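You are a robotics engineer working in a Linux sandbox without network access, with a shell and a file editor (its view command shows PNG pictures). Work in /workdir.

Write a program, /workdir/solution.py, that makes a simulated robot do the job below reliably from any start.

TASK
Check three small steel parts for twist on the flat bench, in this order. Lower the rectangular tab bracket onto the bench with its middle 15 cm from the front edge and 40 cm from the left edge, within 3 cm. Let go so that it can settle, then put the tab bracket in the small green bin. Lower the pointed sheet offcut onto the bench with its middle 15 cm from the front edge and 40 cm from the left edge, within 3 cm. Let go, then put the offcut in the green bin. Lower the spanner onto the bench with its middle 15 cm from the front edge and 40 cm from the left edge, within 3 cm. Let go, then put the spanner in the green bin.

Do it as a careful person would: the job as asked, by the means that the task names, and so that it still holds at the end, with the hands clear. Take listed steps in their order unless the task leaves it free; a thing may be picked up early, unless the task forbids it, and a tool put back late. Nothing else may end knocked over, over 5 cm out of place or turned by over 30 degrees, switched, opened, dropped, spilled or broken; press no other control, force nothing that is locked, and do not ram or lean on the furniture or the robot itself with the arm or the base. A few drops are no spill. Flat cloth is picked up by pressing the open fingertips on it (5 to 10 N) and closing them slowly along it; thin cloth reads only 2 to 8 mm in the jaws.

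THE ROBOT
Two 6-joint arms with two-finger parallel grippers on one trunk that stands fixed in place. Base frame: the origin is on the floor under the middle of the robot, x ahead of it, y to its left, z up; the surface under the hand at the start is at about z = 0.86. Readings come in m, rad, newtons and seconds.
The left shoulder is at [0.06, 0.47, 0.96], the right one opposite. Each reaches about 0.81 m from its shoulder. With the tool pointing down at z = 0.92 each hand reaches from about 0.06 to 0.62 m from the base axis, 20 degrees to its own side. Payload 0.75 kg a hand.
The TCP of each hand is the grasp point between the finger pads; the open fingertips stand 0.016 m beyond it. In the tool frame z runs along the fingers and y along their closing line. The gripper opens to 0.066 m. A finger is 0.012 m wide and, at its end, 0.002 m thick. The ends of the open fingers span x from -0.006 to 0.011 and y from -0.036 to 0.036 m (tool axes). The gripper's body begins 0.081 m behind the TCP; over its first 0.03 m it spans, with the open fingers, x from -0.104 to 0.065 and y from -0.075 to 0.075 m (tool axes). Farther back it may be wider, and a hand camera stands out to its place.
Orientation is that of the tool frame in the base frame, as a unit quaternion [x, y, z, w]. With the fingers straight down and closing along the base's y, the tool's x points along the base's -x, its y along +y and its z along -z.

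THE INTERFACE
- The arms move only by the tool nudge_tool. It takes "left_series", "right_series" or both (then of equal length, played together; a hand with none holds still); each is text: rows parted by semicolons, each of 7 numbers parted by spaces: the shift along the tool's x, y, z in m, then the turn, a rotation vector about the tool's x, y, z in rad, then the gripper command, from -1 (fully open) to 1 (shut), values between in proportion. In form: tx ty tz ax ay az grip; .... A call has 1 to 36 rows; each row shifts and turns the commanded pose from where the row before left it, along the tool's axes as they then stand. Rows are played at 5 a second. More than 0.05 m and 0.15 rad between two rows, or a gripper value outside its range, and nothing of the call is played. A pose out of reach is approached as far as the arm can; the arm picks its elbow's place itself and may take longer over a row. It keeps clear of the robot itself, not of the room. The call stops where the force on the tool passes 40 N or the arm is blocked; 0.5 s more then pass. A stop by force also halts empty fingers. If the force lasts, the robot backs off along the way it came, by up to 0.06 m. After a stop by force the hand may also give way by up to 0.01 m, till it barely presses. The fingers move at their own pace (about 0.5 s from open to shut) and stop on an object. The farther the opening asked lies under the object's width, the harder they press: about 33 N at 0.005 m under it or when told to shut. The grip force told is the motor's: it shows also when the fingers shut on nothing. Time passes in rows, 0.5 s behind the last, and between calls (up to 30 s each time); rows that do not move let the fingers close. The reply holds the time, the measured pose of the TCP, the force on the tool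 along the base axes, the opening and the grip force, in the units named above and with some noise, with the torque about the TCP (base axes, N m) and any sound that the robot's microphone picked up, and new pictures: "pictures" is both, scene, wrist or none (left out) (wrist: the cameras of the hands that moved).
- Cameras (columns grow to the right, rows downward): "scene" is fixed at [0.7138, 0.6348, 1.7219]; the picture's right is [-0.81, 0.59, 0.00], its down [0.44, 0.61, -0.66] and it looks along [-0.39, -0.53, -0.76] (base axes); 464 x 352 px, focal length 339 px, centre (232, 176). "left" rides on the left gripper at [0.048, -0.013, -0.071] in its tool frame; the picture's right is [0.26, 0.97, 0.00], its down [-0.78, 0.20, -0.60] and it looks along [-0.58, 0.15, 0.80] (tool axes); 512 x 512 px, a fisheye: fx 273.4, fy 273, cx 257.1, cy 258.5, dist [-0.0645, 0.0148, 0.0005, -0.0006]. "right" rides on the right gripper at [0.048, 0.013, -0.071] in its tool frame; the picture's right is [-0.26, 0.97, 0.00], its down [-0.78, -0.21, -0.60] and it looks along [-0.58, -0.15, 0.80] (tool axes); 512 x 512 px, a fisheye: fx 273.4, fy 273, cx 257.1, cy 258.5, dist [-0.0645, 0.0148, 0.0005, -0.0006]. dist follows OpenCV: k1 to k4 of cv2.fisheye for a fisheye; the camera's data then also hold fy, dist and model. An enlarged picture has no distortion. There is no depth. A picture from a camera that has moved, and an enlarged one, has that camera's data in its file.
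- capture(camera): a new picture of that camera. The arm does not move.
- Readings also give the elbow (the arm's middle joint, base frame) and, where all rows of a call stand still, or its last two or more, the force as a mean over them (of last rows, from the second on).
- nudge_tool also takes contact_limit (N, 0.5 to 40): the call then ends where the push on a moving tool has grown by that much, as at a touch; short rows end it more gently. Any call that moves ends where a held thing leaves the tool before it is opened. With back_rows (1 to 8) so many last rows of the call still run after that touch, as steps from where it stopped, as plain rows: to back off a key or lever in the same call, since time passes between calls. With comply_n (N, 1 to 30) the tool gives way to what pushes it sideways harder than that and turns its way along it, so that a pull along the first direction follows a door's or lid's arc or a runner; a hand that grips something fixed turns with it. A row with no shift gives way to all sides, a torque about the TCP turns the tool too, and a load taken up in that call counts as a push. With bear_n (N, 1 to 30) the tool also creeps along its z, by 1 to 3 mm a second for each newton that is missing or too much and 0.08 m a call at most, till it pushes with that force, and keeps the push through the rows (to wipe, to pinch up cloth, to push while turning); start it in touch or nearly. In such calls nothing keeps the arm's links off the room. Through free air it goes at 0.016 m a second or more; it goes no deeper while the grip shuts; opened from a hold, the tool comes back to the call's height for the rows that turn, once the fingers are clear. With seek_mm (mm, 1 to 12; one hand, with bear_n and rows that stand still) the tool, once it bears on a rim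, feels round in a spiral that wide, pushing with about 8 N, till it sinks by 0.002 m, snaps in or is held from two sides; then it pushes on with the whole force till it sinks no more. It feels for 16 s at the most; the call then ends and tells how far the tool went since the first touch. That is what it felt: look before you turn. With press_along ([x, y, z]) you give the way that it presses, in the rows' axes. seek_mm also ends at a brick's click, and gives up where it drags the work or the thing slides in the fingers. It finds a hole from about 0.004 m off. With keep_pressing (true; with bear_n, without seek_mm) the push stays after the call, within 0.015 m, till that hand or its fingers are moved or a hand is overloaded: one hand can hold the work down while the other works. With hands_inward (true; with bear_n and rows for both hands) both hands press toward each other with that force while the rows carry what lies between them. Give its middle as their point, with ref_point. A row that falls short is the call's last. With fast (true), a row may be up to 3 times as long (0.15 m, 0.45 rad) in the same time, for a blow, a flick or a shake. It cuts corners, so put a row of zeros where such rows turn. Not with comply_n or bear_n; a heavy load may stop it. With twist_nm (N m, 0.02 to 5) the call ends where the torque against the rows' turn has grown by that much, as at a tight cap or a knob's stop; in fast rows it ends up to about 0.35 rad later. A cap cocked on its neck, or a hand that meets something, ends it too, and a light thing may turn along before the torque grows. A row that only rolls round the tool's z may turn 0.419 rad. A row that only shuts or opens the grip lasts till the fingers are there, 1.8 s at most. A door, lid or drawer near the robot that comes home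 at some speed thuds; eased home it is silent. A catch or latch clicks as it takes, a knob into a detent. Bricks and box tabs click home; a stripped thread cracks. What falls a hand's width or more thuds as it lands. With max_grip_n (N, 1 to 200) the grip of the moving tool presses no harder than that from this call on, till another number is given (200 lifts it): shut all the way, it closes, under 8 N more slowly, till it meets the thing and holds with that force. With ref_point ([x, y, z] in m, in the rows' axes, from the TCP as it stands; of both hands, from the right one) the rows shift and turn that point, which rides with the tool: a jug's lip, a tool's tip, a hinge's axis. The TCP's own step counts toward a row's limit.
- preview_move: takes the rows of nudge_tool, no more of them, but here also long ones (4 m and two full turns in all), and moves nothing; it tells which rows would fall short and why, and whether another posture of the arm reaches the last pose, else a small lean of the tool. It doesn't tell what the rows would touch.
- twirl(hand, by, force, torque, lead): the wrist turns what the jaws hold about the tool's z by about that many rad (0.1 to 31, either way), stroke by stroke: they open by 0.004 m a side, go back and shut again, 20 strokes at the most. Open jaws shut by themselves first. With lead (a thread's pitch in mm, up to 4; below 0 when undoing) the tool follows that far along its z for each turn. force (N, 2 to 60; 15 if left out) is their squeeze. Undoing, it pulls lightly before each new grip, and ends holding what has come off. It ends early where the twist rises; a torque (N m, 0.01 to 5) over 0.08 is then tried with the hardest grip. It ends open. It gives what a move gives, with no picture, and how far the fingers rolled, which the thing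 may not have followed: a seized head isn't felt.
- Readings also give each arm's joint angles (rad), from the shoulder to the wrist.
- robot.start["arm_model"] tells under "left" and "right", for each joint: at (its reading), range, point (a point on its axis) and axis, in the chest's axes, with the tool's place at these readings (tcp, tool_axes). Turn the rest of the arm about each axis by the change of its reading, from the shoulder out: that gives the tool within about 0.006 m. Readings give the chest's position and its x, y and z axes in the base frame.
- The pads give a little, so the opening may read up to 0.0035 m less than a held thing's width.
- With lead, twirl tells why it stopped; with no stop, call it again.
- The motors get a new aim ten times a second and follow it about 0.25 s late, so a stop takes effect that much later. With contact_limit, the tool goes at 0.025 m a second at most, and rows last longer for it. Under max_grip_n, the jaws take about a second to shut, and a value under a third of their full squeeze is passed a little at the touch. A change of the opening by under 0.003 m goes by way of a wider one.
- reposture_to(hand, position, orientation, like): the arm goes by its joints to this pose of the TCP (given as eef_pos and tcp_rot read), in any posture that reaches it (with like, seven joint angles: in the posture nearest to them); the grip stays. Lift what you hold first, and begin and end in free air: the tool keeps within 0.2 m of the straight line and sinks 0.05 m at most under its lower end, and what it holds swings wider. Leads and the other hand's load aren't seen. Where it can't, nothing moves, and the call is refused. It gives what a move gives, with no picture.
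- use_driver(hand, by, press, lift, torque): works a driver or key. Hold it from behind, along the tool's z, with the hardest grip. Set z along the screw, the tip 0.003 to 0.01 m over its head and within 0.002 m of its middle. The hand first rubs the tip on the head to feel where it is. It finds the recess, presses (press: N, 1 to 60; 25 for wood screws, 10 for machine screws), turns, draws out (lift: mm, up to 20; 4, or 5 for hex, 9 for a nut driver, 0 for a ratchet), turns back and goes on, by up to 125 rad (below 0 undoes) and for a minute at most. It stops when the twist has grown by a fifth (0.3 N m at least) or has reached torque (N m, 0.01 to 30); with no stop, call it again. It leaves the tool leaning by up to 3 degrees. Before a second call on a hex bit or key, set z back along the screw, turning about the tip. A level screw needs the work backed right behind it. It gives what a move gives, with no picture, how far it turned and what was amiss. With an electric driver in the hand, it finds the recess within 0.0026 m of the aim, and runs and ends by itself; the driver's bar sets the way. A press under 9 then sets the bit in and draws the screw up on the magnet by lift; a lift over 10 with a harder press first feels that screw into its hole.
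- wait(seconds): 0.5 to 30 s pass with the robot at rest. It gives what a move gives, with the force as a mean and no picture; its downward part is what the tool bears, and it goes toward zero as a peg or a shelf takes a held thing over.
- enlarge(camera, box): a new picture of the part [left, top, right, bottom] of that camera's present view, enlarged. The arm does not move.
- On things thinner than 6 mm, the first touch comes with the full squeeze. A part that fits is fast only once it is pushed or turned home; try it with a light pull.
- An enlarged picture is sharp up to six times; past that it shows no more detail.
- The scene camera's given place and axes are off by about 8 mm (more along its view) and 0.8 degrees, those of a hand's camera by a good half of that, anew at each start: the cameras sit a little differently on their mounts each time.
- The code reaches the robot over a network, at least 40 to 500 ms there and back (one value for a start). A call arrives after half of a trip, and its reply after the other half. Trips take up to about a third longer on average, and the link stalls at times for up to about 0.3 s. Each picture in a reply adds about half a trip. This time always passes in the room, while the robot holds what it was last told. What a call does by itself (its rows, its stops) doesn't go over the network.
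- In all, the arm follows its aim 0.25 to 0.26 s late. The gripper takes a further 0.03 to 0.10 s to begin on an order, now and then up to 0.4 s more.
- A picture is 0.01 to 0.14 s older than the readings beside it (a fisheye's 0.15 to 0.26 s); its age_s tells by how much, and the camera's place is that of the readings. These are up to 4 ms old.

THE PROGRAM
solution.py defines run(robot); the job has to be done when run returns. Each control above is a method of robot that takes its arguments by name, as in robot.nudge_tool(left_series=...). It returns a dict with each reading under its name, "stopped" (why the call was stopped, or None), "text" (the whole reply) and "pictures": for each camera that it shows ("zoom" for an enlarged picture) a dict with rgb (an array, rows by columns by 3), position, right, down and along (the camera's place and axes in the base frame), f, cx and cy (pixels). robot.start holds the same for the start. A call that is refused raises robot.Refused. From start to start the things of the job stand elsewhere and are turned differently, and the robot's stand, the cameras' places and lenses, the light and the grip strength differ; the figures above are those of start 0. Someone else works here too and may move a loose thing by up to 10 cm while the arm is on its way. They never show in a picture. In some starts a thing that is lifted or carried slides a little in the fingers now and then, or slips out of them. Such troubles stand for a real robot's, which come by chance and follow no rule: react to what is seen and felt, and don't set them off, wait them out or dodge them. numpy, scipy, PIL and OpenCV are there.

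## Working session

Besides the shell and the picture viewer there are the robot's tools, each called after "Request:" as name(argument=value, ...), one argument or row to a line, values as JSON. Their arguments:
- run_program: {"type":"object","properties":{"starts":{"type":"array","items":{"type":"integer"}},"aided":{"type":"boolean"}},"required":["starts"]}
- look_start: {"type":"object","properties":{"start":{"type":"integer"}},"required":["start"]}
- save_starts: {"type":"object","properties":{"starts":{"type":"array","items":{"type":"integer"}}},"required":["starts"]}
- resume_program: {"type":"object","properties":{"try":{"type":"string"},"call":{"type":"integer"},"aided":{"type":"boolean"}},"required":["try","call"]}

Start 0 reads:
time: 0.0
left_eef_pos: [0.303, 0.2886, 1.1084]
left_tcp_rot: [0.0, 1.0, 0.002, -0.003]
left_contact_force: [-0.1, 0.5, -0.8]
left_torque: [-0.05, -0.02, -0.02]
left_gripper_width: 0.066
left_grip_force: 0.0
left_joint angles: [0.641, -0.171, 0.0, 1.599, 0.002, 1.719, 0.639]
left_elbow: [0.0659, 0.4649, 1.2657]
right_eef_pos: [0.3003, -0.4696, 1.1581]
right_tcp_rot: [0.002, 1.0, 0.001, -0.003]
right_contact_force: [-0.2, -0.3, -0.7]
right_torque: [0.01, -0.07, 0.01]
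right_gripper_width: 0.066
right_grip_force: 0.0
right_joint angles: [0.0, -0.337, 0.0, 1.585, 0.002, 1.901, 0.002]
right_elbow: [0.0169, -0.4699, 1.263]
chest position: [-0.0001, 0.0, 0.9601]
chest axes: [[1.0, 0.0, 0.0], [0.0, 1.0, 0.0], [0.0, 0.0, 1.0]]
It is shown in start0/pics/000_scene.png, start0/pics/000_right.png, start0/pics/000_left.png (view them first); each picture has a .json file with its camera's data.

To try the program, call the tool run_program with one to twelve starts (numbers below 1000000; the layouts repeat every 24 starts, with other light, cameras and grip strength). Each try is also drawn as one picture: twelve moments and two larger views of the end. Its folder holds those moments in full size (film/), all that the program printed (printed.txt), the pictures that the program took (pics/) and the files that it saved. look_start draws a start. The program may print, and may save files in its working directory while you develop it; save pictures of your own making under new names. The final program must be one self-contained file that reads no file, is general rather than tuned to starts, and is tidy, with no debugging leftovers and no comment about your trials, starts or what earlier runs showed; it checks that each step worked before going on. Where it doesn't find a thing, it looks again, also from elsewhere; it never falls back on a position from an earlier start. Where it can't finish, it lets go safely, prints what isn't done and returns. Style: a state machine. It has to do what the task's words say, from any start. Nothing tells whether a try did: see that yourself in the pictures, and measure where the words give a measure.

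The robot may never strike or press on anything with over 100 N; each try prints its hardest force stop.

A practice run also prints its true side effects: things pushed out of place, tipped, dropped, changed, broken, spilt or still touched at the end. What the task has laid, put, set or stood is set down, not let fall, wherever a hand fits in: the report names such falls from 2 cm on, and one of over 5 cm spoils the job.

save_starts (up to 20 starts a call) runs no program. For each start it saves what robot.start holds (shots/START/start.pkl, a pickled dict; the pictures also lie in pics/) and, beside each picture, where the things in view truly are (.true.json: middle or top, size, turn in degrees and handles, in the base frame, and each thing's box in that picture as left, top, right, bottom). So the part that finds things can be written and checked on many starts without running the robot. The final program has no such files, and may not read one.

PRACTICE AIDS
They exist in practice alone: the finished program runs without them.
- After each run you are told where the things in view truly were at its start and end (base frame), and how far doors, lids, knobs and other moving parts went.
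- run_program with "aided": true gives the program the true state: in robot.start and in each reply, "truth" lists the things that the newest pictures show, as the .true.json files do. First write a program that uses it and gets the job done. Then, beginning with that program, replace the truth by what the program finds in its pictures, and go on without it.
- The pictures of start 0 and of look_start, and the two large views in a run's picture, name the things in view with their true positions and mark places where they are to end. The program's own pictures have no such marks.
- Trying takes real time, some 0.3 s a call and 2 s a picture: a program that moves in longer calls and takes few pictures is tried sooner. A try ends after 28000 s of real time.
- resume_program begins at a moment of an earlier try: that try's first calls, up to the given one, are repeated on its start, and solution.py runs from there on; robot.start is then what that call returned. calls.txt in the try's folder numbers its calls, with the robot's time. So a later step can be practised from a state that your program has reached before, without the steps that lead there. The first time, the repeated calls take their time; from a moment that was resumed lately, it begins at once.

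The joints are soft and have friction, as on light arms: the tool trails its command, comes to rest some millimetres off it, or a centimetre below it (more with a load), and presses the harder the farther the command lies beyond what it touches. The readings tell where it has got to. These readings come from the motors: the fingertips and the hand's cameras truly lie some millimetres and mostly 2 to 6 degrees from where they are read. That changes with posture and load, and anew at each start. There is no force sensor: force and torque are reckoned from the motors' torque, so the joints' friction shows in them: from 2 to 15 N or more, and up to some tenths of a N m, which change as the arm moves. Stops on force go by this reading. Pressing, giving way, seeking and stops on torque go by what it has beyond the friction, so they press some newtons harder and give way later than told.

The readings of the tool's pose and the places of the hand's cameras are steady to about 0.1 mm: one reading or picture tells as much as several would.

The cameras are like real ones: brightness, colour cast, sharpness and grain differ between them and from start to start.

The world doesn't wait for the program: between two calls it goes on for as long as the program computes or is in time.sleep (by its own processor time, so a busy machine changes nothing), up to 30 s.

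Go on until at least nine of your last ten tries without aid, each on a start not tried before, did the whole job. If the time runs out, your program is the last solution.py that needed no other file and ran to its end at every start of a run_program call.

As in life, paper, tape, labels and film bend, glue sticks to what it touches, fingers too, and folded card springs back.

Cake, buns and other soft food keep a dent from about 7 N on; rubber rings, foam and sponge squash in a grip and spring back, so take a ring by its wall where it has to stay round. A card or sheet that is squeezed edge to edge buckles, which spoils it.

```bash
cd /workdir; ls -laR . | head -50; cat start0/pics/*.json; nproc; python3 -c "import cv2, scipy, numpy; print(cv2.__version__, scipy.__version__, numpy.__version__)"
```

```text
.:
total 16
drwxr-xr-x  4 agent agent 4096 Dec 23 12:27 .
drwxr-xr-x 22 root  root  4096 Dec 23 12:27 ..
drwxr-xr-x  2 agent agent 4096 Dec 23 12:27 pics
drwxr-xr-x  3 agent agent 4096 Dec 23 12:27 start0

./pics:
total 8
drwxr-xr-x 2 agent agent 4096 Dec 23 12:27 .
drwxr-xr-x 4 agent agent 4096 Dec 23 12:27 ..

./start0:
total 12
drwxr-xr-x 3 agent agent 4096 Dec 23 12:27 .
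drwxr-xr-x 4 agent agent 4096 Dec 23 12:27 ..
drwxr-xr-x 2 agent agent 4096 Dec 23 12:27 pics

./start0/pics:
total 944
drwxr-xr-x 2 agent agent   4096 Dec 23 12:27 .
drwxr-xr-x 3 agent agent   4096 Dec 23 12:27 ..
-rw-r--r-- 1 agent agent    273 Jan  1  1970 000_left.json
-rw-r--r-- 1 agent agent 387828 Jan  1  1970 000_left.png
-rw-r--r-- 1 agent agent    278 Jan  1  1970 000_right.json
-rw-r--r-- 1 agent agent 289984 Jan  1  1970 000_right.png
-rw-r--r-- 1 agent agent    196 Jan  1  1970 000_scene.json
-rw-r--r-- 1 agent agent 263744 Jan  1  1970 000_scene.png
{"position": [0.2547, 0.2766, 1.18], "right": [-0.2547, 0.9671, 0.0043], "down": [0.7789, 0.2025, 0.5936], "along": [0.5731, 0.1546, -0.8048], "f": 273.4, "cx": 257.1, "cy": 258.5, "fy": 273.0, "dist": [-0.0645, 0.0148, 0.0005, -0.0006], "model": "fisheye", "age_s": 0.185}{"position": [0.2523, -0.4571, 1.2296], "right": [0.2596, 0.9657, -0.0001], "down": [0.7786, -0.2092, 0.5917], "along": [0.5713, -0.1536, -0.8062], "f": 273.4, "cx": 257.1, "cy": 258.5, "fy": 273.0, "dist": [-0.0645, 0.0148, 0.0005, -0.0006], "model": "fisheye", "age_s": 0.191}{"position": [0.7138, 0.6348, 1.7219], "right": [-0.8091, 0.5876, 0.0], "down": [0.4436, 0.6109, -0.6558], "along": [-0.3853, -0.5306, -0.755], "f": 339.4, "cx": 232.0, "cy": 176.0, "age_s": 0.04}2
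4.12.0 1.16.1 2.3.5
```

View /workdir/start0/pics/000_scene.png

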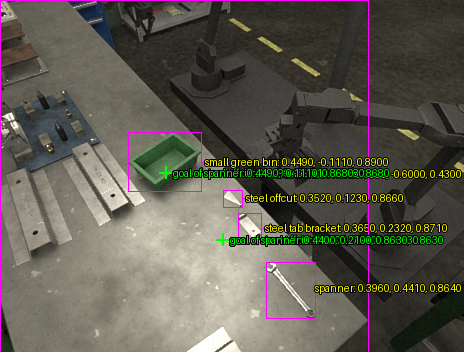

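View /workdir/start0/pics/000_left.png

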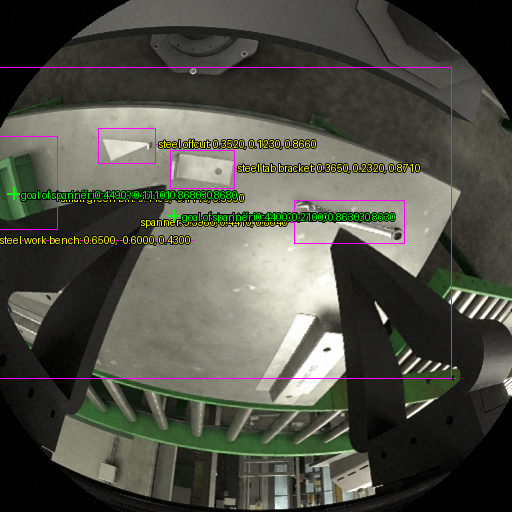

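View /workdir/start0/pics/000_right.png

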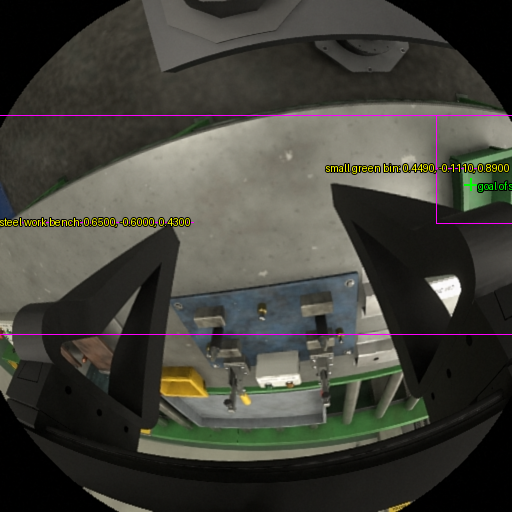

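Request:
save_starts(
  starts=[0,1,2,3,4,5,6,7,8,9,10,11,12,13,14,15,16,17,18,19],
)

```text
shots/0: start.pkl, pics/000_scene.true.json, pics/000_right.true.json, pics/000_left.true.json
shots/1: start.pkl, pics/000_scene.true.json, pics/000_right.true.json, pics/000_left.true.json
shots/2: start.pkl, pics/000_scene.true.json, pics/000_right.true.json, pics/000_left.true.json
shots/3: start.pkl, pics/000_scene.true.json, pics/000_right.true.json, pics/000_left.true.json
shots/4: start.pkl, pics/000_scene.true.json, pics/000_right.true.json, pics/000_left.true.json
shots/5: start.pkl, pics/000_scene.true.json, pics/000_right.true.json, pics/000_left.true.json
shots/6: start.pkl, pics/000_scene.true.json, pics/000_right.true.json, pics/000_left.true.json
shots/7: start.pkl, pics/000_scene.true.json, pics/000_right.true.json, pics/000_left.true.json
shots/8: start.pkl, pics/000_scene.true.json, pics/000_right.true.json, pics/000_left.true.json
shots/9: start.pkl, pics/000_scene.true.json, pics/000_right.true.json, pics/000_left.true.json
shots/10: start.pkl, pics/000_scene.true.json, pics/000_right.true.json, pics/000_left.true.json
shots/11: start.pkl, pics/000_scene.true.json, pics/000_right.true.json, pics/000_left.true.json
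shots/12: start.pkl, pics/000_scene.true.json, pics/000_right.true.json, pics/000_left.true.json
shots/13: start.pkl, pics/000_scene.true.json, pics/000_right.true.json, pics/000_left.true.json
shots/14: start.pkl, pics/000_scene.true.json, pics/000_right.true.json, pics/000_left.true.json
shots/15: start.pkl, pics/000_scene.true.json, pics/000_right.true.json, pics/000_left.true.json
shots/16: start.pkl, pics/000_scene.true.json, pics/000_right.true.json, pics/000_left.true.json
shots/17: start.pkl, pics/000_scene.true.json, pics/000_right.true.json, pics/000_left.true.json
shots/18: start.pkl, pics/000_scene.true.json, pics/000_right.true.json, pics/000_left.true.json
shots/19: start.pkl, pics/000_scene.true.json, pics/000_right.true.json, pics/000_left.true.json
```

```bash
cd /workdir; ls -R shots/0; cat shots/0/pics/*.true.json; python3 -c "
import pickle
s=pickle.load(open('shots/0/start.pkl','rb'))
for k,v in s.items():
    if k=='pictures':
        for c,p in v.items(): print(c,{a:(b if a!='rgb' else (b.shape,b.dtype)) for a,b in p.items()})
    else: print(k,repr(v))
"
```

```text
shots/0:
pics
start.pkl

shots/0/pics:
000_left.json
000_left.png
000_left.true.json
000_right.json
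000_right.png
000_right.true.json
000_scene.json
000_scene.png
000_scene.true.json
{"time_s": 0.0, "things": [{"name": "steel tab bracket", "centre": [0.365, 0.232, 0.871], "size": [0.07, 0.032, 0.022], "yaw": -90.0, "tilt": 0, "foot_top_z": [0.86, 0.882], "box": [170, 150, 234, 188]}, {"name": "steel work bench", "centre": [0.65, -0.6, 0.43], "size": [2.42, 0.72, 0.86], "yaw": -90.0, "tilt": 0, "foot_top_z": [0.0, 0.86], "box": [-27, 67, 451, 378]}, {"name": "small green bin", "centre": [0.449, -0.111, 0.89], "size": [0.19, 0.14, 0.06], "yaw": -169.0, "tilt": 0, "foot_top_z": [0.86, 0.92], "box": [-34, 136, 57, 229]}, {"name": "steel offcut", "centre": [0.352, 0.123, 0.866], "size": [0.075, 0.031, 0.012], "yaw": -90.0, "tilt": 0, "foot_top_z": [0.86, 0.872], "box": [98, 128, 155, 163]}, {"name": "spanner", "centre": [0.396, 0.441, 0.864], "size": [0.174, 0.03, 0.009], "yaw": -90.0, "tilt": 1, "foot_top_z": [0.858, 0.869], "handles": [[0.395, 0.44, 0.864]], "box": [294, 200, 404, 243]}]}{"time_s": 0.0, "things": [{"name": "steel tab bracket", "centre": [0.365, 0.232, 0.871], "size": [0.07, 0.032, 0.022], "yaw": -90.0, "tilt": 0, "foot_top_z": [0.86, 0.882]}, {"name": "steel work bench", "centre": [0.65, -0.6, 0.43], "size": [2.42, 0.72, 0.86], "yaw": -90.0, "tilt": 0, "foot_top_z": [0.0, 0.86], "box": [-28, 115, 542, 334]}, {"name": "small green bin", "centre": [0.449, -0.111, 0.89], "size": [0.19, 0.14, 0.06], "yaw": -169.0, "tilt": 0, "foot_top_z": [0.86, 0.92], "box": [436, 115, 528, 223]}, {"name": "steel offcut", "centre": [0.352, 0.123, 0.866], "size": [0.075, 0.031, 0.012], "yaw": -90.0, "tilt": 0, "foot_top_z": [0.86, 0.872]}, {"name": "spanner", "centre": [0.396, 0.441, 0.864], "size": [0.174, 0.03, 0.009], "yaw": -90.0, "tilt": 1, "foot_top_z": [0.858, 0.869],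 "handles": [[0.395, 0.44, 0.864]]}]}{"time_s": 0.0, "things": [{"name": "steel tab bracket", "centre": [0.365, 0.232, 0.871], "size": [0.07, 0.032, 0.022], "yaw": -90.0, "tilt": 0, "foot_top_z": [0.86, 0.882], "box": [238, 213, 261, 238]}, {"name": "steel work bench", "centre": [0.65, -0.6, 0.43], "size": [2.42, 0.72, 0.86], "yaw": -90.0, "tilt": 0, "foot_top_z": [0.0, 0.86], "box": [0, 0, 368, 352]}, {"name": "small green bin", "centre": [0.449, -0.111, 0.89], "size": [0.19, 0.14, 0.06], "yaw": -169.0, "tilt": 0, "foot_top_z": [0.86, 0.92], "box": [128, 132, 201, 191]}, {"name": "steel offcut", "centre": [0.352, 0.123, 0.866], "size": [0.075, 0.031, 0.012], "yaw": -90.0, "tilt": 0, "foot_top_z": [0.86, 0.872], "box": [223, 190, 242, 207]}, {"name": "spanner", "centre": [0.396, 0.441, 0.864], "size": [0.174, 0.03, 0.009], "yaw": -90.0, "tilt": 1, "foot_top_z": [0.858, 0.869], "handles": [[0.395, 0.44, 0.864]], "box": [266, 262, 315, 318]}]}stopped None
text 'time: 0.0\nleft_eef_pos: [0.303, 0.2886, 1.1084]\nleft_tcp_rot: [0.0, 1.0, 0.002, -0.003]\nleft_contact_force: [-0.1, 0.5, -0.8]\nleft_torque: [-0.05, -0.02, -0.02]\nleft_gripper_width: 0.066\nleft_grip_force: 0.0\nleft_joint angles: [0.641, -0.171, 0.0, 1.599, 0.002, 1.719, 0.639]\nleft_elbow: [0.0659, 0.4649, 1.2657]\nright_eef_pos: [0.3003, -0.4696, 1.1581]\nright_tcp_rot: [0.002, 1.0, 0.001, -0.003]\nright_contact_force: [-0.2, -0.3, -0.7]\nright_torque: [0.01, -0.07, 0.01]\nright_gripper_width: 0.066\nright_grip_force: 0.0\nright_joint angles: [0.0, -0.337, 0.0, 1.585, 0.002, 1.901, 0.002]\nright_elbow: [0.0169, -0.4699, 1.263]\nchest position: [-0.0001, 0.0, 0.9601]\nchest axes: [[1.0, 0.0, 0.0], [0.0, 1.0, 0.0], [0.0, 0.0, 1.0]]'
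time 0.0
left_eef_pos [0.303, 0.2886, 1.1084]
left_tcp_rot [0.0, 1.0, 0.002, -0.003]
left_contact_force [-0.1, 0.5, -0.8]
left_torque [-0.05, -0.02, -0.02]
left_gripper_width 0.066
left_grip_force 0.0
left_joint angles [0.641, -0.171, 0.0, 1.599, 0.002, 1.719, 0.639]
left_elbow [0.0659, 0.4649, 1.2657]
right_eef_pos [0.3003, -0.4696, 1.1581]
right_tcp_rot [0.002, 1.0, 0.001, -0.003]
right_contact_force [-0.2, -0.3, -0.7]
right_torque [0.01, -0.07, 0.01]
right_gripper_width 0.066
right_grip_force 0.0
right_joint angles [0.0, -0.337, 0.0, 1.585, 0.002, 1.901, 0.002]
right_elbow [0.0169, -0.4699, 1.263]
chest position [-0.0001, 0.0, 0.9601]
chest axes [[1.0, 0.0, 0.0], [0.0, 1.0, 0.0], [0.0, 0.0, 1.0]]
scene {'position': array([0.7138, 0.6348, 1.7219]), 'right': array([-0.8091,  0.5876,  0.    ]), 'down': array([ 0.4436,  0.6109, -0.6558]), 'along': array([-0.3853, -0.5306, -0.755 ]), 'f': 339.4, 'cx': 232.0, 'cy': 176.0, 'age_s': 0.04, 'rgb': ((352, 464, 3), dtype('uint8'))}
right {'position': array([ 0.2523, -0.4571,  1.2296]), 'right': array([ 2.596e-01,  9.657e-01, -1.000e-04]), 'down': array([ 0.7786, -0.2092,  0.5917]), 'along': array([ 0.5713, -0.1536, -0.8062]), 'f': 273.4, 'cx': 257.1, 'cy': 258.5, 'fy': 273.0, 'dist': array([-0.0645,  0.0148,  0.0005, -0.0006]), 'model': 'fisheye', 'age_s': 0.191, 'rgb': ((512, 512, 3), dtype('uint8'))}
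left {'position': array([0.2547, 0.2766, 1.18  ]), 'right': array([-0.2547,  0.9671,  0.0043]), 'down': array([0.7789, 0.2025, 0.5936]), 'along': array([ 0.5731,  0.1546, -0.8048]), 'f': 273.4, 'cx': 257.1, 'cy': 258.5, 'fy': 273.0, 'dist': array([-0.0645,  0.0148,  0.0005, -0.0006]), 'model': 'fisheye', 'age_s': 0.185, 'rgb': ((512, 512, 3), dtype('uint8'))}
arm_model {'left': {'at': [0.64019, -0.17034, 0.0, 1.59925, 0.00105, 1.72002, 0.63879], 'range': [[-3.05433, 3.05433], [-1.81514, 1.22173], [0.0, 0.0], [0.03491, 3.10669], [-3.05433, 3.05433], [-1.8326, 2.19911], [-3.05433, 3.05433]], 'point': [[0.06, 0.47, -0.048], [0.06, 0.47, 0.0], [0.06, 0.47, 0.0], [0.0663, 0.4653, 0.3058], [0.2251, 0.3471, 0.334], [0.3045, 0.2879, 0.3482], [0.3038, 0.2883, 0.2434]], 'axis': [[0.0, 0.0, -1.0], [0.5973, 0.802, 0.0], [0.0, 0.0, 0.0], [0.5973, 0.802, 0.0], [-0.794, 0.5913, -0.1414], [0.5974, 0.8019, -0.0011], [0.0065, -0.0035, 1.0]], 'slides': [False, False, False, False, False, False, False], 'tcp': [0.3032, 0.2886, 0.1484], 'tool_axes': [[-1.0, 0.0007, 0.0057], [0.0007, 1.0, 0.0035], [-0.0057, 0.0035, -1.0]]}, 'right': {'at': [-0.0007, -0.33632, 0.0, 1.58476, 0.00227, 1.90066, 0.00209], 'range': [[-3.05433, 3.05433], [-1.81514, 1.22173], [0.0, 0.0], [0.03491, 3.10669], [-3.05433, 3.05433], [-1.8326, 2.19911], [-3.05433, 3.05433]], 'point': [[0.06, -0.47, -0.0481], [0.06, -0.47, 0.0], [0.06, -0.47, 0.0], [0.0172, -0.47, 0.3028], [0.2069, -0.4701, 0.3662], [0.3017, -0.4702, 0.3979], [0.301, -0.4699, 0.2931]], 'axis': [[0.0, 0.0, 1.0], [0.0006, 1.0, 0.0], [0.0, 0.0, 0.0], [0.0006, 1.0, 0.0], [0.9485, -0.0006, 0.3168], [-0.0001, 1.0, 0.0021], [-0.0075, 0.0021, -1.0]], 'slides': [False, False, False, False, False, False, False], 'tcp': [0.3003, -0.4697, 0.1981], 'tool_axes': [[-1.0,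 0.0029, 0.0067], [0.0029, 1.0, 0.0021], [-0.0067, 0.0021, -1.0]]}}
```

Request:
save_starts(
  starts=[20,21,22,23,24,25,26,27,28,29,30,31,32,33,34,35,36,37,38,39],
)

```text
shots/20: start.pkl, pics/000_scene.true.json, pics/000_right.true.json, pics/000_left.true.json
shots/21: start.pkl, pics/000_scene.true.json, pics/000_right.true.json, pics/000_left.true.json
shots/22: start.pkl, pics/000_scene.true.json, pics/000_right.true.json, pics/000_left.true.json
shots/23: start.pkl, pics/000_scene.true.json, pics/000_right.true.json, pics/000_left.true.json
shots/24: start.pkl, pics/000_scene.true.json, pics/000_right.true.json, pics/000_left.true.json
shots/25: start.pkl, pics/000_scene.true.json, pics/000_right.true.json, pics/000_left.true.json
shots/26: start.pkl, pics/000_scene.true.json, pics/000_right.true.json, pics/000_left.true.json
shots/27: start.pkl, pics/000_scene.true.json, pics/000_right.true.json, pics/000_left.true.json
shots/28: start.pkl, pics/000_scene.true.json, pics/000_right.true.json, pics/000_left.true.json
shots/29: start.pkl, pics/000_scene.true.json, pics/000_right.true.json, pics/000_left.true.json
shots/30: start.pkl, pics/000_scene.true.json, pics/000_right.true.json, pics/000_left.true.json
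shots/31: start.pkl, pics/000_scene.true.json, pics/000_right.true.json, pics/000_left.true.json
shots/32: start.pkl, pics/000_scene.true.json, pics/000_right.true.json, pics/000_left.true.json
shots/33: start.pkl, pics/000_scene.true.json, pics/000_right.true.json, pics/000_left.true.json
shots/34: start.pkl, pics/000_scene.true.json, pics/000_right.true.json, pics/000_left.true.json
shots/35: start.pkl, pics/000_scene.true.json, pics/000_right.true.json, pics/000_left.true.json
shots/36: start.pkl, pics/000_scene.true.json, pics/000_right.true.json, pics/000_left.true.json
shots/37: start.pkl, pics/000_scene.true.json, pics/000_right.true.json, pics/000_left.true.json
shots/38: start.pkl, pics/000_scene.true.json, pics/000_right.true.json, pics/000_left.true.json
shots/39: start.pkl, pics/000_scene.true.json, pics/000_right.true.json, pics/000_left.true.json
```

```bash
cd /workdir; python3 -c "
import pickle,json,numpy as np
for i in range(40):
    s=pickle.load(open(f'shots/{i}/start.pkl','rb'))
    t=json.load(open(f'shots/{i}/pics/000_scene.true.json'))
    print(i,'L',s['left_eef_pos'],'R',s['right_eef_pos'],'cam',s['scene']['position'] if 'scene' in s else s['pictures']['scene']['position'], s['chest position'])
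    for th in sorted(t['things'],key=lambda a:a['name']): print('    ',th['name'],th['centre'],th['size'],th['yaw'],th['tilt'],th['foot_top_z'],th.get('handles',''))
"
```

```text
0 L [0.303, 0.2886, 1.1084] R [0.3003, -0.4696, 1.1581] cam [0.7138 0.6348 1.7219] [-0.0001, 0.0, 0.9601]
     small green bin [0.449, -0.111, 0.89] [0.19, 0.14, 0.06] -169.0 0 [0.86, 0.92] 
     spanner [0.396, 0.441, 0.864] [0.174, 0.03, 0.009] -90.0 1 [0.858, 0.869] [[0.395, 0.44, 0.864]]
     steel offcut [0.352, 0.123, 0.866] [0.075, 0.031, 0.012] -90.0 0 [0.86, 0.872] 
     steel tab bracket [0.365, 0.232, 0.871] [0.07, 0.032, 0.022] -90.0 0 [0.86, 0.882] 
     steel work bench [0.65, -0.6, 0.43] [2.42, 0.72, 0.86] -90.0 0 [0.0, 0.86] 
1 L [0.3446, 0.4882, 1.1426] R [0.3007, -0.4704, 1.1585] cam [ 0.9982 -0.4029  1.5812] [-0.0001, 0.0001, 0.9599]
     small green bin [0.417, -0.07, 0.89] [0.19, 0.14, 0.06] -86.0 0 [0.86, 0.92] 
     spanner [0.303, 0.484, 0.864] [0.174, 0.03, 0.009] -90.0 1 [0.858, 0.869] [[0.302, 0.483, 0.864]]
     steel cross member [0.698, 0.51, 0.879] [0.32, 0.15, 0.038] -2.0 0 [0.86, 0.897] 
     steel offcut [0.348, 0.11, 0.866] [0.075, 0.031, 0.012] -90.0 0 [0.86, 0.872] 
     steel tab bracket [0.337, 0.334, 0.871] [0.07, 0.032, 0.022] -90.0 0 [0.86, 0.882] 
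     steel work bench [0.65, -0.6, 0.43] [2.42, 0.72, 0.86] -90.0 0 [0.0, 0.86] 
2 L [0.3124, 0.4725, 1.1566] R [0.3006, -0.4697, 1.1583] cam [ 1.0286 -0.8044  1.8745] [-0.0001, 0.0, 0.9602]
     small green bin [0.422, -0.044, 0.89] [0.19, 0.14, 0.06] 100.0 0 [0.86, 0.92] 
     spanner [0.508, 0.511, 0.864] [0.174, 0.03, 0.009] -90.0 1 [0.858, 0.869] [[0.507, 0.51, 0.864]]
     steel offcut [0.371, 0.151, 0.866] [0.075, 0.031, 0.012] -90.0 0 [0.86, 0.872] 
     steel tab bracket [0.401, 0.362, 0.871] [0.07, 0.032, 0.022] -90.0 0 [0.86, 0.882] 
     steel work bench [0.65, -0.55, 0.43] [2.42, 0.72, 0.86] -90.0 0 [0.0, 0.86] 
3 L [0.3774, 0.4056, 1.1281] R [0.3006, -0.4702, 1.1584] cam [ 9.9680e-01 -1.1000e-03  1.8042e+00] [-0.0001, 0.0, 0.9601]
     small green bin [0.433, -0.058, 0.89] [0.19, 0.14, 0.06] -25.0 0 [0.86, 0.921] 
     spanner [0.481, 0.442, 0.864] [0.174, 0.03, 0.009] -90.0 1 [0.858, 0.869] [[0.48, 0.441, 0.864]]
     steel offcut [0.403, 0.123, 0.866] [0.075, 0.031, 0.012] -90.0 0 [0.86, 0.872] 
     steel tab bracket [0.413, 0.293, 0.871] [0.07, 0.032, 0.022] -90.0 0 [0.86, 0.882] 
     steel work bench [0.7, -0.6, 0.43] [2.42, 0.72, 0.86] -90.0 0 [0.0, 0.86] 
4 L [0.3105, 0.2809, 1.1075] R [0.3001, -0.4703, 1.1582] cam [ 0.8867 -0.5315  1.6166] [-0.0, 0.0, 0.9602]
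     small green bin [0.391, -0.095, 0.89] [0.19, 0.14, 0.06] 71.0 0 [0.86, 0.92] 
     spanner [0.467, 0.387, 0.864] [0.174, 0.03, 0.009] -90.0 1 [0.858, 0.869] [[0.466, 0.386, 0.864]]
     steel offcut [0.355, 0.148, 0.866] [0.075, 0.031, 0.012] -90.0 0 [0.86, 0.872] 
     steel tab bracket [0.343, 0.25, 0.871] [0.07, 0.032, 0.022] -90.0 0 [0.86, 0.882] 
     steel work bench [0.65, -0.6, 0.43] [2.42, 0.72, 0.86] -90.0 0 [0.0, 0.86] 
5 L [0.3598, 0.4425, 1.1344] R [0.3002, -0.4702, 1.1581] cam [0.9145 0.2059 1.8405] [0.0, -0.0, 0.9601]
     small green bin [0.395, -0.003, 0.89] [0.19, 0.14, 0.06] 87.0 0 [0.86, 0.92] 
     spanner [0.335, 0.516, 0.864] [0.174, 0.03, 0.009] -90.0 1 [0.858, 0.869] [[0.334, 0.515, 0.864]]
     steel offcut [0.414, 0.175, 0.866] [0.075, 0.031, 0.012] -90.0 0 [0.86, 0.872] 
     steel tab bracket [0.324, 0.366, 0.871] [0.07, 0.032, 0.022] -90.0 0 [0.86, 0.882] 
     steel work bench [0.65, -0.55, 0.43] [2.42, 0.72, 0.86] -90.0 0 [0.0, 0.86] 
6 L [0.3387, 0.4733, 1.1075] R [0.3006, -0.4698, 1.1582] cam [ 0.2779 -0.6548  1.7602] [-0.0, 0.0, 0.9599]
     small green bin [0.364, 0.009, 0.89] [0.19, 0.14, 0.06] -67.0 0 [0.86, 0.92] 
     spanner [0.391, 0.407, 0.864] [0.174, 0.03, 0.009] -90.0 1 [0.858, 0.869] [[0.39, 0.406, 0.864]]
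     steel cross member [0.672, 0.56, 0.879] [0.32, 0.15, 0.038] -2.0 0 [0.86, 0.897] 
     steel offcut [0.274, 0.256, 0.866] [0.075, 0.031, 0.012] -90.0 0 [0.86, 0.872] 
     steel tab bracket [0.279, 0.402, 0.871] [0.07, 0.032, 0.022] -90.0 0 [0.86, 0.882] 
     steel work bench [0.6, -0.55, 0.43] [2.42, 0.72, 0.86] -90.0 0 [0.0, 0.86] 
7 L [0.3577, 0.3306, 1.1078] R [0.3007, -0.47, 1.1584] cam [ 1.0805 -0.1883  1.6682] [-0.0001, -0.0, 0.9601]Traceback (most recent call last):
  File "<string>", line 7, in <module>
    for th in sorted(t['things'],key=lambda a:a['name']): print('    ',th['name'],th['centre'],th['size'],th['yaw'],th['tilt'],th['foot_top_z'],th.get('handles',''))
                                                                                               ~~^^^^^^^^
KeyError: 'size'
```

```bash
cd /workdir; python3 -c "
import pickle,json,numpy as np
for i in range(7,40):
    s=pickle.load(open(f'shots/{i}/start.pkl','rb'))
    t=json.load(open(f'shots/{i}/pics/000_scene.true.json'))
    print(i,'L',s['left_eef_pos'],'cam',s['pictures']['scene']['position'])
    for th in sorted(t['things'],key=lambda a:a['name']):
        if 'size' not in th: print('   ',th); continue
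        print('    ',th['name'],th['centre'],th['size'],th['yaw'], 'box' in th)
"
```

```text
7 L [0.3577, 0.3306, 1.1078] cam [ 1.0805 -0.1883  1.6682]
    {'name': 'part sensor plunger', 'centre': [0.628, -0.55, 0.905], 'moves': 'slides', 'axis': [0.0, 0.0, -1.0], 'now': -0.0, 'shut_open': [0.0, 0.006], 'box': [15, 338, 22, 345]}
     small green bin [0.396, -0.085, 0.89] [0.19, 0.14, 0.06] 91.0 True
     spanner [0.442, 0.495, 0.864] [0.174, 0.03, 0.009] -90.0 True
     steel offcut [0.422, 0.068, 0.866] [0.075, 0.031, 0.012] -90.0 True
     steel tab bracket [0.46, 0.327, 0.871] [0.07, 0.032, 0.022] -90.0 True
     steel work bench [0.65, -0.6, 0.43] [2.42, 0.72, 0.86] -90.0 True
8 L [0.2955, 0.2963, 1.1545] cam [ 0.9829 -0.1096  1.6774]
     small green bin [0.414, -0.027, 0.89] [0.19, 0.14, 0.06] 98.0 True
     spanner [0.401, 0.274, 0.864] [0.174, 0.03, 0.009] -90.0 True
     steel offcut [0.357, 0.151, 0.866] [0.075, 0.031, 0.012] -90.0 True
     steel tab bracket [0.479, 0.328, 0.871] [0.07, 0.032, 0.022] -90.0 True
     steel work bench [0.7, -0.6, 0.43] [2.42, 0.72, 0.86] -90.0 True
9 L [0.2608, 0.3846, 1.196] cam [ 0.8291 -0.0753  1.8639]
     small green bin [0.361, -0.097, 0.89] [0.19, 0.14, 0.06] 23.0 True
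     spanner [0.295, 0.468, 0.864] [0.174, 0.03, 0.009] -90.0 True
     steel offcut [0.41, 0.071, 0.866] [0.075, 0.031, 0.012] -90.0 True
     steel tab bracket [0.295, 0.3, 0.871] [0.07, 0.032, 0.022] -90.0 True
     steel work bench [0.6, -0.6, 0.43] [2.42, 0.72, 0.86] -90.0 True
10 L [0.3334, 0.3611, 1.1083] cam [ 0.9705 -0.377   1.6178]
     small green bin [0.345, -0.114, 0.89] [0.19, 0.14, 0.06] 117.0 True
     spanner [0.302, 0.5, 0.864] [0.174, 0.03, 0.009] -90.0 True
     steel cross member [0.656, 0.51, 0.879] [0.32, 0.15, 0.038] -2.0 True
     steel offcut [0.374, 0.071, 0.866] [0.075, 0.031, 0.012] -90.0 True
     steel tab bracket [0.295, 0.26, 0.871] [0.07, 0.032, 0.022] -90.0 True
     steel work bench [0.6, -0.6, 0.43] [2.42, 0.72, 0.86] -90.0 True
11 L [0.2616, 0.3638, 1.1317] cam [-0.5264  0.2055  1.5779]
     small green bin [0.305, -0.032, 0.89] [0.19, 0.14, 0.06] 96.0 True
     spanner [0.322, 0.348, 0.864] [0.174, 0.03, 0.009] -90.0 True
     steel offcut [0.297, 0.203, 0.866] [0.075, 0.031, 0.012] -90.0 True
     steel tab bracket [0.257, 0.341, 0.871] [0.07, 0.032, 0.022] -90.0 True
     steel work bench [0.6, -0.6, 0.43] [2.42, 0.72, 0.86] -90.0 True
12 L [0.2576, 0.364, 1.1855] cam [0.9447 0.3571 1.8109]
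     small green bin [0.41, -0.04, 0.89] [0.19, 0.14, 0.06] -32.0 True
     spanner [0.395, 0.532, 0.864] [0.174, 0.03, 0.009] -90.0 True
     steel offcut [0.343, 0.174, 0.866] [0.075, 0.031, 0.012] -90.0 True
     steel tab bracket [0.321, 0.292, 0.871] [0.07, 0.032, 0.022] -90.0 True
     steel work bench [0.65, -0.6, 0.43] [2.42, 0.72, 0.86] -90.0 True
13 L [0.3697, 0.321, 1.108] cam [ 8.5300e-01 -1.2000e-03  1.7765e+00]
     small green bin [0.413, -0.072, 0.89] [0.19, 0.14, 0.06] -12.0 True
     spanner [0.361, 0.29, 0.864] [0.174, 0.03, 0.009] -90.0 True
     steel offcut [0.35, 0.122, 0.866] [0.075, 0.031, 0.012] -90.0 True
     steel tab bracket [0.318, 0.275, 0.871] [0.07, 0.032, 0.022] -90.0 True
     steel work bench [0.65, -0.6, 0.43] [2.42, 0.72, 0.86] -90.0 True
14 L [0.3452, 0.4787, 1.1549] cam [-0.2362  0.3493  1.8149]
     small green bin [0.395, 0.002, 0.89] [0.19, 0.14, 0.06] 62.0 True
     spanner [0.532, 0.411, 0.864] [0.174, 0.03, 0.009] -90.0 True
     steel offcut [0.362, 0.265, 0.866] [0.075, 0.031, 0.012] -90.0 True
     steel tab bracket [0.305, 0.238, 0.871] [0.07, 0.032, 0.022] -90.0 True
     steel work bench [0.65, -0.55, 0.43] [2.42, 0.72, 0.86] -90.0 True
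15 L [0.264, 0.3249, 1.2036] cam [1.3858 0.3216 1.8052]
     small green bin [0.321, -0.017, 0.89] [0.19, 0.14, 0.06] 86.0 True
     spanner [0.429, 0.51, 0.864] [0.174, 0.03, 0.009] -90.0 True
     steel offcut [0.296, 0.276, 0.866] [0.075, 0.031, 0.012] -90.0 True
     steel tab bracket [0.267, 0.417, 0.871] [0.07, 0.032, 0.022] -90.0 True
     steel work bench [0.6, -0.6, 0.43] [2.42, 0.72, 0.86] -90.0 True
16 L [0.3178, 0.4592, 1.1378] cam [0.9135 0.705  1.6143]
     small green bin [0.418, -0.042, 0.89] [0.19, 0.14, 0.06] 144.0 True
     spanner [0.507, 0.51, 0.864] [0.174, 0.03, 0.009] -90.0 True
     steel offcut [0.443, 0.143, 0.866] [0.075, 0.031, 0.012] -90.0 True
     steel tab bracket [0.356, 0.394, 0.871] [0.07, 0.032, 0.022] -90.0 True
     steel work bench [0.65, -0.55, 0.43] [2.42, 0.72, 0.86] -90.0 True
17 L [0.3759, 0.4408, 1.1076] cam [ 0.7347 -0.5975  1.7056]
     small green bin [0.485, -0.074, 0.89] [0.19, 0.14, 0.06] -88.0 True
     spanner [0.501, 0.385, 0.864] [0.174, 0.03, 0.009] -90.0 True
     steel cross member [0.75, 0.482, 0.879] [0.32, 0.15, 0.038] -2.0 True
     steel offcut [0.343, 0.178, 0.866] [0.075, 0.031, 0.012] -90.0 True
     steel tab bracket [0.353, 0.371, 0.871] [0.07, 0.032, 0.022] -90.0 True
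     steel work bench [0.65, -0.6, 0.43] [2.42, 0.72, 0.86] -90.0 True
18 L [0.3, 0.2912, 1.1722] cam [ 0.9078 -0.0306  1.8122]
     small green bin [0.318, -0.138, 0.89] [0.19, 0.14, 0.06] 114.0 True
     spanner [0.482, 0.38, 0.864] [0.174, 0.03, 0.009] -90.0 True
     steel offcut [0.397, 0.105, 0.866] [0.075, 0.031, 0.012] -90.0 True
     steel tab bracket [0.312, 0.322, 0.871] [0.07, 0.032, 0.022] -90.0 True
     steel work bench [0.6, -0.6, 0.43] [2.42, 0.72, 0.86] -90.0 True
19 L [0.2655, 0.3243, 1.1698] cam [0.9162 0.2063 1.75  ]
     small green bin [0.388, -0.024, 0.89] [0.19, 0.14, 0.06] 71.0 True
     spanner [0.451, 0.362, 0.864] [0.174, 0.03, 0.009] -90.0 True
     steel offcut [0.361, 0.211, 0.866] [0.075, 0.031, 0.012] -90.0 True
     steel tab bracket [0.319, 0.299, 0.871] [0.07, 0.032, 0.022] -90.0 True
     steel work bench [0.65, -0.6, 0.43] [2.42, 0.72, 0.86] -90.0 True
20 L [0.3953, 0.4526, 1.1079] cam [ 1.0639 -0.2462  1.6748]
     small green bin [0.419, -0.064, 0.89] [0.19, 0.14, 0.06] 84.0 True
     spanner [0.377, 0.523, 0.864] [0.174, 0.03, 0.009] -90.0 True
     steel cross member [0.714, 0.51, 0.879] [0.32, 0.15, 0.038] -2.0 True
     steel offcut [0.467, 0.122, 0.866] [0.075, 0.031, 0.012] -90.0 True
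     steel tab bracket [0.434, 0.293, 0.871] [0.07, 0.032, 0.022] -90.0 True
     steel work bench [0.65, -0.6, 0.43] [2.42, 0.72, 0.86] -90.0 True
21 L [0.3047, 0.3625, 1.1626] cam [ 0.6856 -0.6537  1.6395]
     small green bin [0.35, -0.035, 0.89] [0.19, 0.14, 0.06] -109.0 True
     spanner [0.337, 0.526, 0.864] [0.174, 0.03, 0.009] -90.0 True
     steel offcut [0.303, 0.196, 0.866] [0.075, 0.031, 0.012] -90.0 True
     steel tab bracket [0.383, 0.362, 0.871] [0.07, 0.032, 0.022] -90.0 True
     steel work bench [0.6, -0.6, 0.43] [2.42, 0.72, 0.86] -90.0 True
22 L [0.3508, 0.3754, 1.1081] cam [ 0.8618 -0.1981  1.8333]
     small green bin [0.38, -0.073, 0.89] [0.19, 0.14, 0.06] -8.0 True
     spanner [0.387, 0.473, 0.864] [0.174, 0.03, 0.009] -90.0 True
     steel cross member [0.693, 0.51, 0.879] [0.32, 0.15, 0.038] -2.0 True
     steel offcut [0.35, 0.116, 0.866] [0.075, 0.031, 0.012] -90.0 True
     steel tab bracket [0.316, 0.38, 0.871] [0.07, 0.032, 0.022] -90.0 True
     steel work bench [0.65, -0.6, 0.43] [2.42, 0.72, 0.86] -90.0 True
23 L [0.3284, 0.3951, 1.1086] cam [ 0.9569 -0.4406  1.647 ]
     small green bin [0.404, -0.134, 0.89] [0.19, 0.14, 0.06] 110.0 True
     spanner [0.51, 0.428, 0.864] [0.174, 0.03, 0.009] -90.0 True
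     steel cross member [0.7, 0.486, 0.879] [0.32, 0.15, 0.038] -2.0 True
     steel offcut [0.276, 0.22, 0.866] [0.075, 0.031, 0.012] -90.0 True
     steel tab bracket [0.258, 0.394, 0.871] [0.07, 0.032, 0.022] -90.0 True
     steel work bench [0.6, -0.6, 0.43] [2.42, 0.72, 0.86] -90.0 True
24 L [0.3237, 0.2655, 1.1307] cam [-0.2769  0.2809  1.7738]
     small green bin [0.449, -0.111, 0.89] [0.19, 0.14, 0.06] -169.0 True
     spanner [0.396, 0.441, 0.864] [0.174, 0.03, 0.009] -90.0 True
     steel offcut [0.352, 0.123, 0.866] [0.075, 0.031, 0.012] -90.0 True
     steel tab bracket [0.365, 0.232, 0.871] [0.07, 0.032, 0.022] -90.0 True
     steel work bench [0.65, -0.6, 0.43] [2.42, 0.72, 0.86] -90.0 True
25 L [0.3637, 0.3922, 1.1314] cam [ 0.9212 -0.3423  1.7126]
     small green bin [0.417, -0.07, 0.89] [0.19, 0.14, 0.06] -86.0 True
     spanner [0.303, 0.484, 0.864] [0.174, 0.03, 0.009] -90.0 True
     steel cross member [0.698, 0.51, 0.879] [0.32, 0.15, 0.038] -2.0 True
     steel offcut [0.348, 0.11, 0.866] [0.075, 0.031, 0.012] -90.0 True
     steel tab bracket [0.337, 0.334, 0.871] [0.07, 0.032, 0.022] -90.0 True
     steel work bench [0.65, -0.6, 0.43] [2.42, 0.72, 0.86] -90.0 True
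26 L [0.3511, 0.4195, 1.1085] cam [ 0.8028 -0.5871  1.7031]
     small green bin [0.422, -0.044, 0.89] [0.19, 0.14, 0.06] 100.0 True
     spanner [0.508, 0.511, 0.864] [0.174, 0.03, 0.009] -90.0 True
     steel offcut [0.371, 0.151, 0.866] [0.075, 0.031, 0.012] -90.0 True
     steel tab bracket [0.401, 0.362, 0.871] [0.07, 0.032, 0.022] -90.0 True
     steel work bench [0.65, -0.55, 0.43] [2.42, 0.72, 0.86] -90.0 True
27 L [0.3584, 0.3566, 1.1346] cam [ 0.1841 -0.5598  1.8222]
     small green bin [0.433, -0.058, 0.89] [0.19, 0.14, 0.06] -25.0 True
     spanner [0.481, 0.442, 0.864] [0.174, 0.03, 0.009] -90.0 True
     steel offcut [0.403, 0.123, 0.866] [0.075, 0.031, 0.012] -90.0 True
     steel tab bracket [0.413, 0.293, 0.871] [0.07, 0.032, 0.022] -90.0 True
     steel work bench [0.7, -0.6, 0.43] [2.42, 0.72, 0.86] -90.0 True
28 L [0.3282, 0.3034, 1.1076] cam [ 1.0892 -0.2196  1.5773]
     small green bin [0.391, -0.095, 0.89] [0.19, 0.14, 0.06] 71.0 True
     spanner [0.467, 0.387, 0.864] [0.174, 0.03, 0.009] -90.0 True
     steel offcut [0.355, 0.148, 0.866] [0.075, 0.031, 0.012] -90.0 True
     steel tab bracket [0.343, 0.25, 0.871] [0.07, 0.032, 0.022] -90.0 True
     steel work bench [0.65, -0.6, 0.43] [2.42, 0.72, 0.86] -90.0 True
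29 L [0.2655, 0.3242, 1.1967] cam [ 1.0008 -0.1995  1.7262]
    {'name': 'part sensor plunger', 'centre': [0.628, -0.5, 0.905], 'moves': 'slides', 'axis': [0.0, 0.0, -1.0], 'now': -0.0, 'shut_open': [0.0, 0.006], 'box': [56, 344, 62, 350]}
     small green bin [0.395, -0.003, 0.89] [0.19, 0.14, 0.06] 87.0 True
     spanner [0.335, 0.516, 0.864] [0.174, 0.03, 0.009] -90.0 True
     steel offcut [0.414, 0.175, 0.866] [0.075, 0.031, 0.012] -90.0 True
     steel tab bracket [0.324, 0.366, 0.871] [0.07, 0.032, 0.022] -90.0 True
     steel work bench [0.65, -0.55, 0.43] [2.42, 0.72, 0.86] -90.0 True
30 L [0.3647, 0.4188, 1.1077] cam [-0.5005  0.214   1.6083]
     small green bin [0.364, 0.009, 0.89] [0.19, 0.14, 0.06] -67.0 True
     spanner [0.391, 0.407, 0.864] [0.174, 0.03, 0.009] -90.0 True
     steel cross member [0.672, 0.56, 0.879] [0.32, 0.15, 0.038] -2.0 True
     steel offcut [0.274, 0.256, 0.866] [0.075, 0.031, 0.012] -90.0 True
     steel tab bracket [0.279, 0.402, 0.871] [0.07, 0.032, 0.022] -90.0 True
     steel work bench [0.6, -0.55, 0.43] [2.42, 0.72, 0.86] -90.0 True
31 L [0.3404, 0.3787, 1.1084] cam [0.5945 0.6853 1.7949]
     small green bin [0.396, -0.085, 0.89] [0.19, 0.14, 0.06] 91.0 True
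     spanner [0.442, 0.495, 0.864] [0.174, 0.03, 0.009] -90.0 True
     steel offcut [0.422, 0.068, 0.866] [0.075, 0.031, 0.012] -90.0 True
     steel tab bracket [0.46, 0.327, 0.871] [0.07, 0.032, 0.022] -90.0 True
     steel work bench [0.65, -0.6, 0.43] [2.42, 0.72, 0.86] -90.0 True
32 L [0.3366, 0.3938, 1.1707] cam [-0.1149  0.4413  1.6952]
     small green bin [0.414, -0.027, 0.89] [0.19, 0.14, 0.06] 98.0 True
     spanner [0.401, 0.274, 0.864] [0.174, 0.03, 0.009] -90.0 True
     steel offcut [0.357, 0.151, 0.866] [0.075, 0.031, 0.012] -90.0 True
     steel tab bracket [0.479, 0.328, 0.871] [0.07, 0.032, 0.022] -90.0 True
     steel work bench [0.7, -0.6, 0.43] [2.42, 0.72, 0.86] -90.0 True
33 L [0.2848, 0.4215, 1.1891] cam [ 0.8913 -0.3881  1.6948]
     small green bin [0.361, -0.097, 0.89] [0.19, 0.14, 0.06] 23.0 True
     spanner [0.295, 0.468, 0.864] [0.174, 0.03, 0.009] -90.0 True
     steel offcut [0.41, 0.071, 0.866] [0.075, 0.031, 0.012] -90.0 True
     steel tab bracket [0.295, 0.3, 0.871] [0.07, 0.032, 0.022] -90.0 True
     steel work bench [0.6, -0.6, 0.43] [2.42, 0.72, 0.86] -90.0 True
34 L [0.2929, 0.3758, 1.1971] cam [0.7321 0.4792 1.8358]
     small green bin [0.345, -0.114, 0.89] [0.19, 0.14, 0.06] 117.0 True
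     spanner [0.302, 0.5, 0.864] [0.174, 0.03, 0.009] -90.0 True
     steel offcut [0.374, 0.071, 0.866] [0.075, 0.031, 0.012] -90.0 True
     steel tab bracket [0.295, 0.26, 0.871] [0.07, 0.032, 0.022] -90.0 True
     steel work bench [0.6, -0.6, 0.43] [2.42, 0.72, 0.86] -90.0 True
35 L [0.3029, 0.3986, 1.1085] cam [1.0186 0.0328 1.5479]
     small green bin [0.305, -0.032, 0.89] [0.19, 0.14, 0.06] 96.0 True
     spanner [0.322, 0.348, 0.864] [0.174, 0.03, 0.009] -90.0 True
     steel cross member [0.644, 0.51, 0.879] [0.32, 0.15, 0.038] -2.0 True
     steel offcut [0.297, 0.203, 0.866] [0.075, 0.031, 0.012] -90.0 True
     steel tab bracket [0.257, 0.341, 0.871] [0.07, 0.032, 0.022] -90.0 True
     steel work bench [0.6, -0.6, 0.43] [2.42, 0.72, 0.86] -90.0 True
36 L [0.3591, 0.3969, 1.1077] cam [ 0.8344 -0.2378  1.8805]
     small green bin [0.41, -0.04, 0.89] [0.19, 0.14, 0.06] -32.0 True
     spanner [0.395, 0.532, 0.864] [0.174, 0.03, 0.009] -90.0 True
     steel offcut [0.343, 0.174, 0.866] [0.075, 0.031, 0.012] -90.0 True
     steel tab bracket [0.321, 0.292, 0.871] [0.07, 0.032, 0.022] -90.0 True
     steel work bench [0.65, -0.6, 0.43] [2.42, 0.72, 0.86] -90.0 True
37 L [0.3648, 0.3166, 1.1081] cam [-0.1517  0.4306  1.6681]
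     small green bin [0.413, -0.072, 0.89] [0.19, 0.14, 0.06] -12.0 True
     spanner [0.361, 0.29, 0.864] [0.174, 0.03, 0.009] -90.0 True
     steel offcut [0.35, 0.122, 0.866] [0.075, 0.031, 0.012] -90.0 True
     steel tab bracket [0.318, 0.275, 0.871] [0.07, 0.032, 0.022] -90.0 True
     steel work bench [0.65, -0.6, 0.43] [2.42, 0.72, 0.86] -90.0 True
38 L [0.3258, 0.3855, 1.1377] cam [0.9122 0.1332 1.8483]
     small green bin [0.395, 0.002, 0.89] [0.19, 0.14, 0.06] 62.0 True
     spanner [0.532, 0.411, 0.864] [0.174, 0.03, 0.009] -90.0 True
     steel offcut [0.362, 0.265, 0.866] [0.075, 0.031, 0.012] -90.0 True
     steel tab bracket [0.305, 0.238, 0.871] [0.07, 0.032, 0.022] -90.0 True
     steel work bench [0.65, -0.55, 0.43] [2.42, 0.72, 0.86] -90.0 True
39 L [0.3183, 0.4163, 1.1077] cam [ 0.858  -0.6075  1.5515]
     small green bin [0.321, -0.017, 0.89] [0.19, 0.14, 0.06] 86.0 True
     spanner [0.429, 0.51, 0.864] [0.174, 0.03, 0.009] -90.0 True
     steel offcut [0.296, 0.276, 0.866] [0.075, 0.031, 0.012] -90.0 True
     steel tab bracket [0.267, 0.417, 0.871] [0.07, 0.032, 0.022] -90.0 True
     steel work bench [0.6, -0.6, 0.43] [2.42, 0.72, 0.86] -90.0 True
```

```bash
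cd /workdir; mkdir -p view; python3 -c "
import cv2,numpy as np
for cam,n in (('scene',3),('left',3)):
  for b in range(2):
    ims=[cv2.imread(f'shots/{i}/pics/000_{cam}.png') for i in range(b*12,b*12+12)]
    for k,im in enumerate(ims): cv2.putText(im,str(b*12+k),(5,20),0,0.7,(0,255,255),2)
    m=np.vstack([np.hstack(ims[r*4:r*4+4]) for r in range(3)])
    cv2.imwrite(f'view/m_{cam}_{b}.png',m)
"
```

```text
(no output)
```

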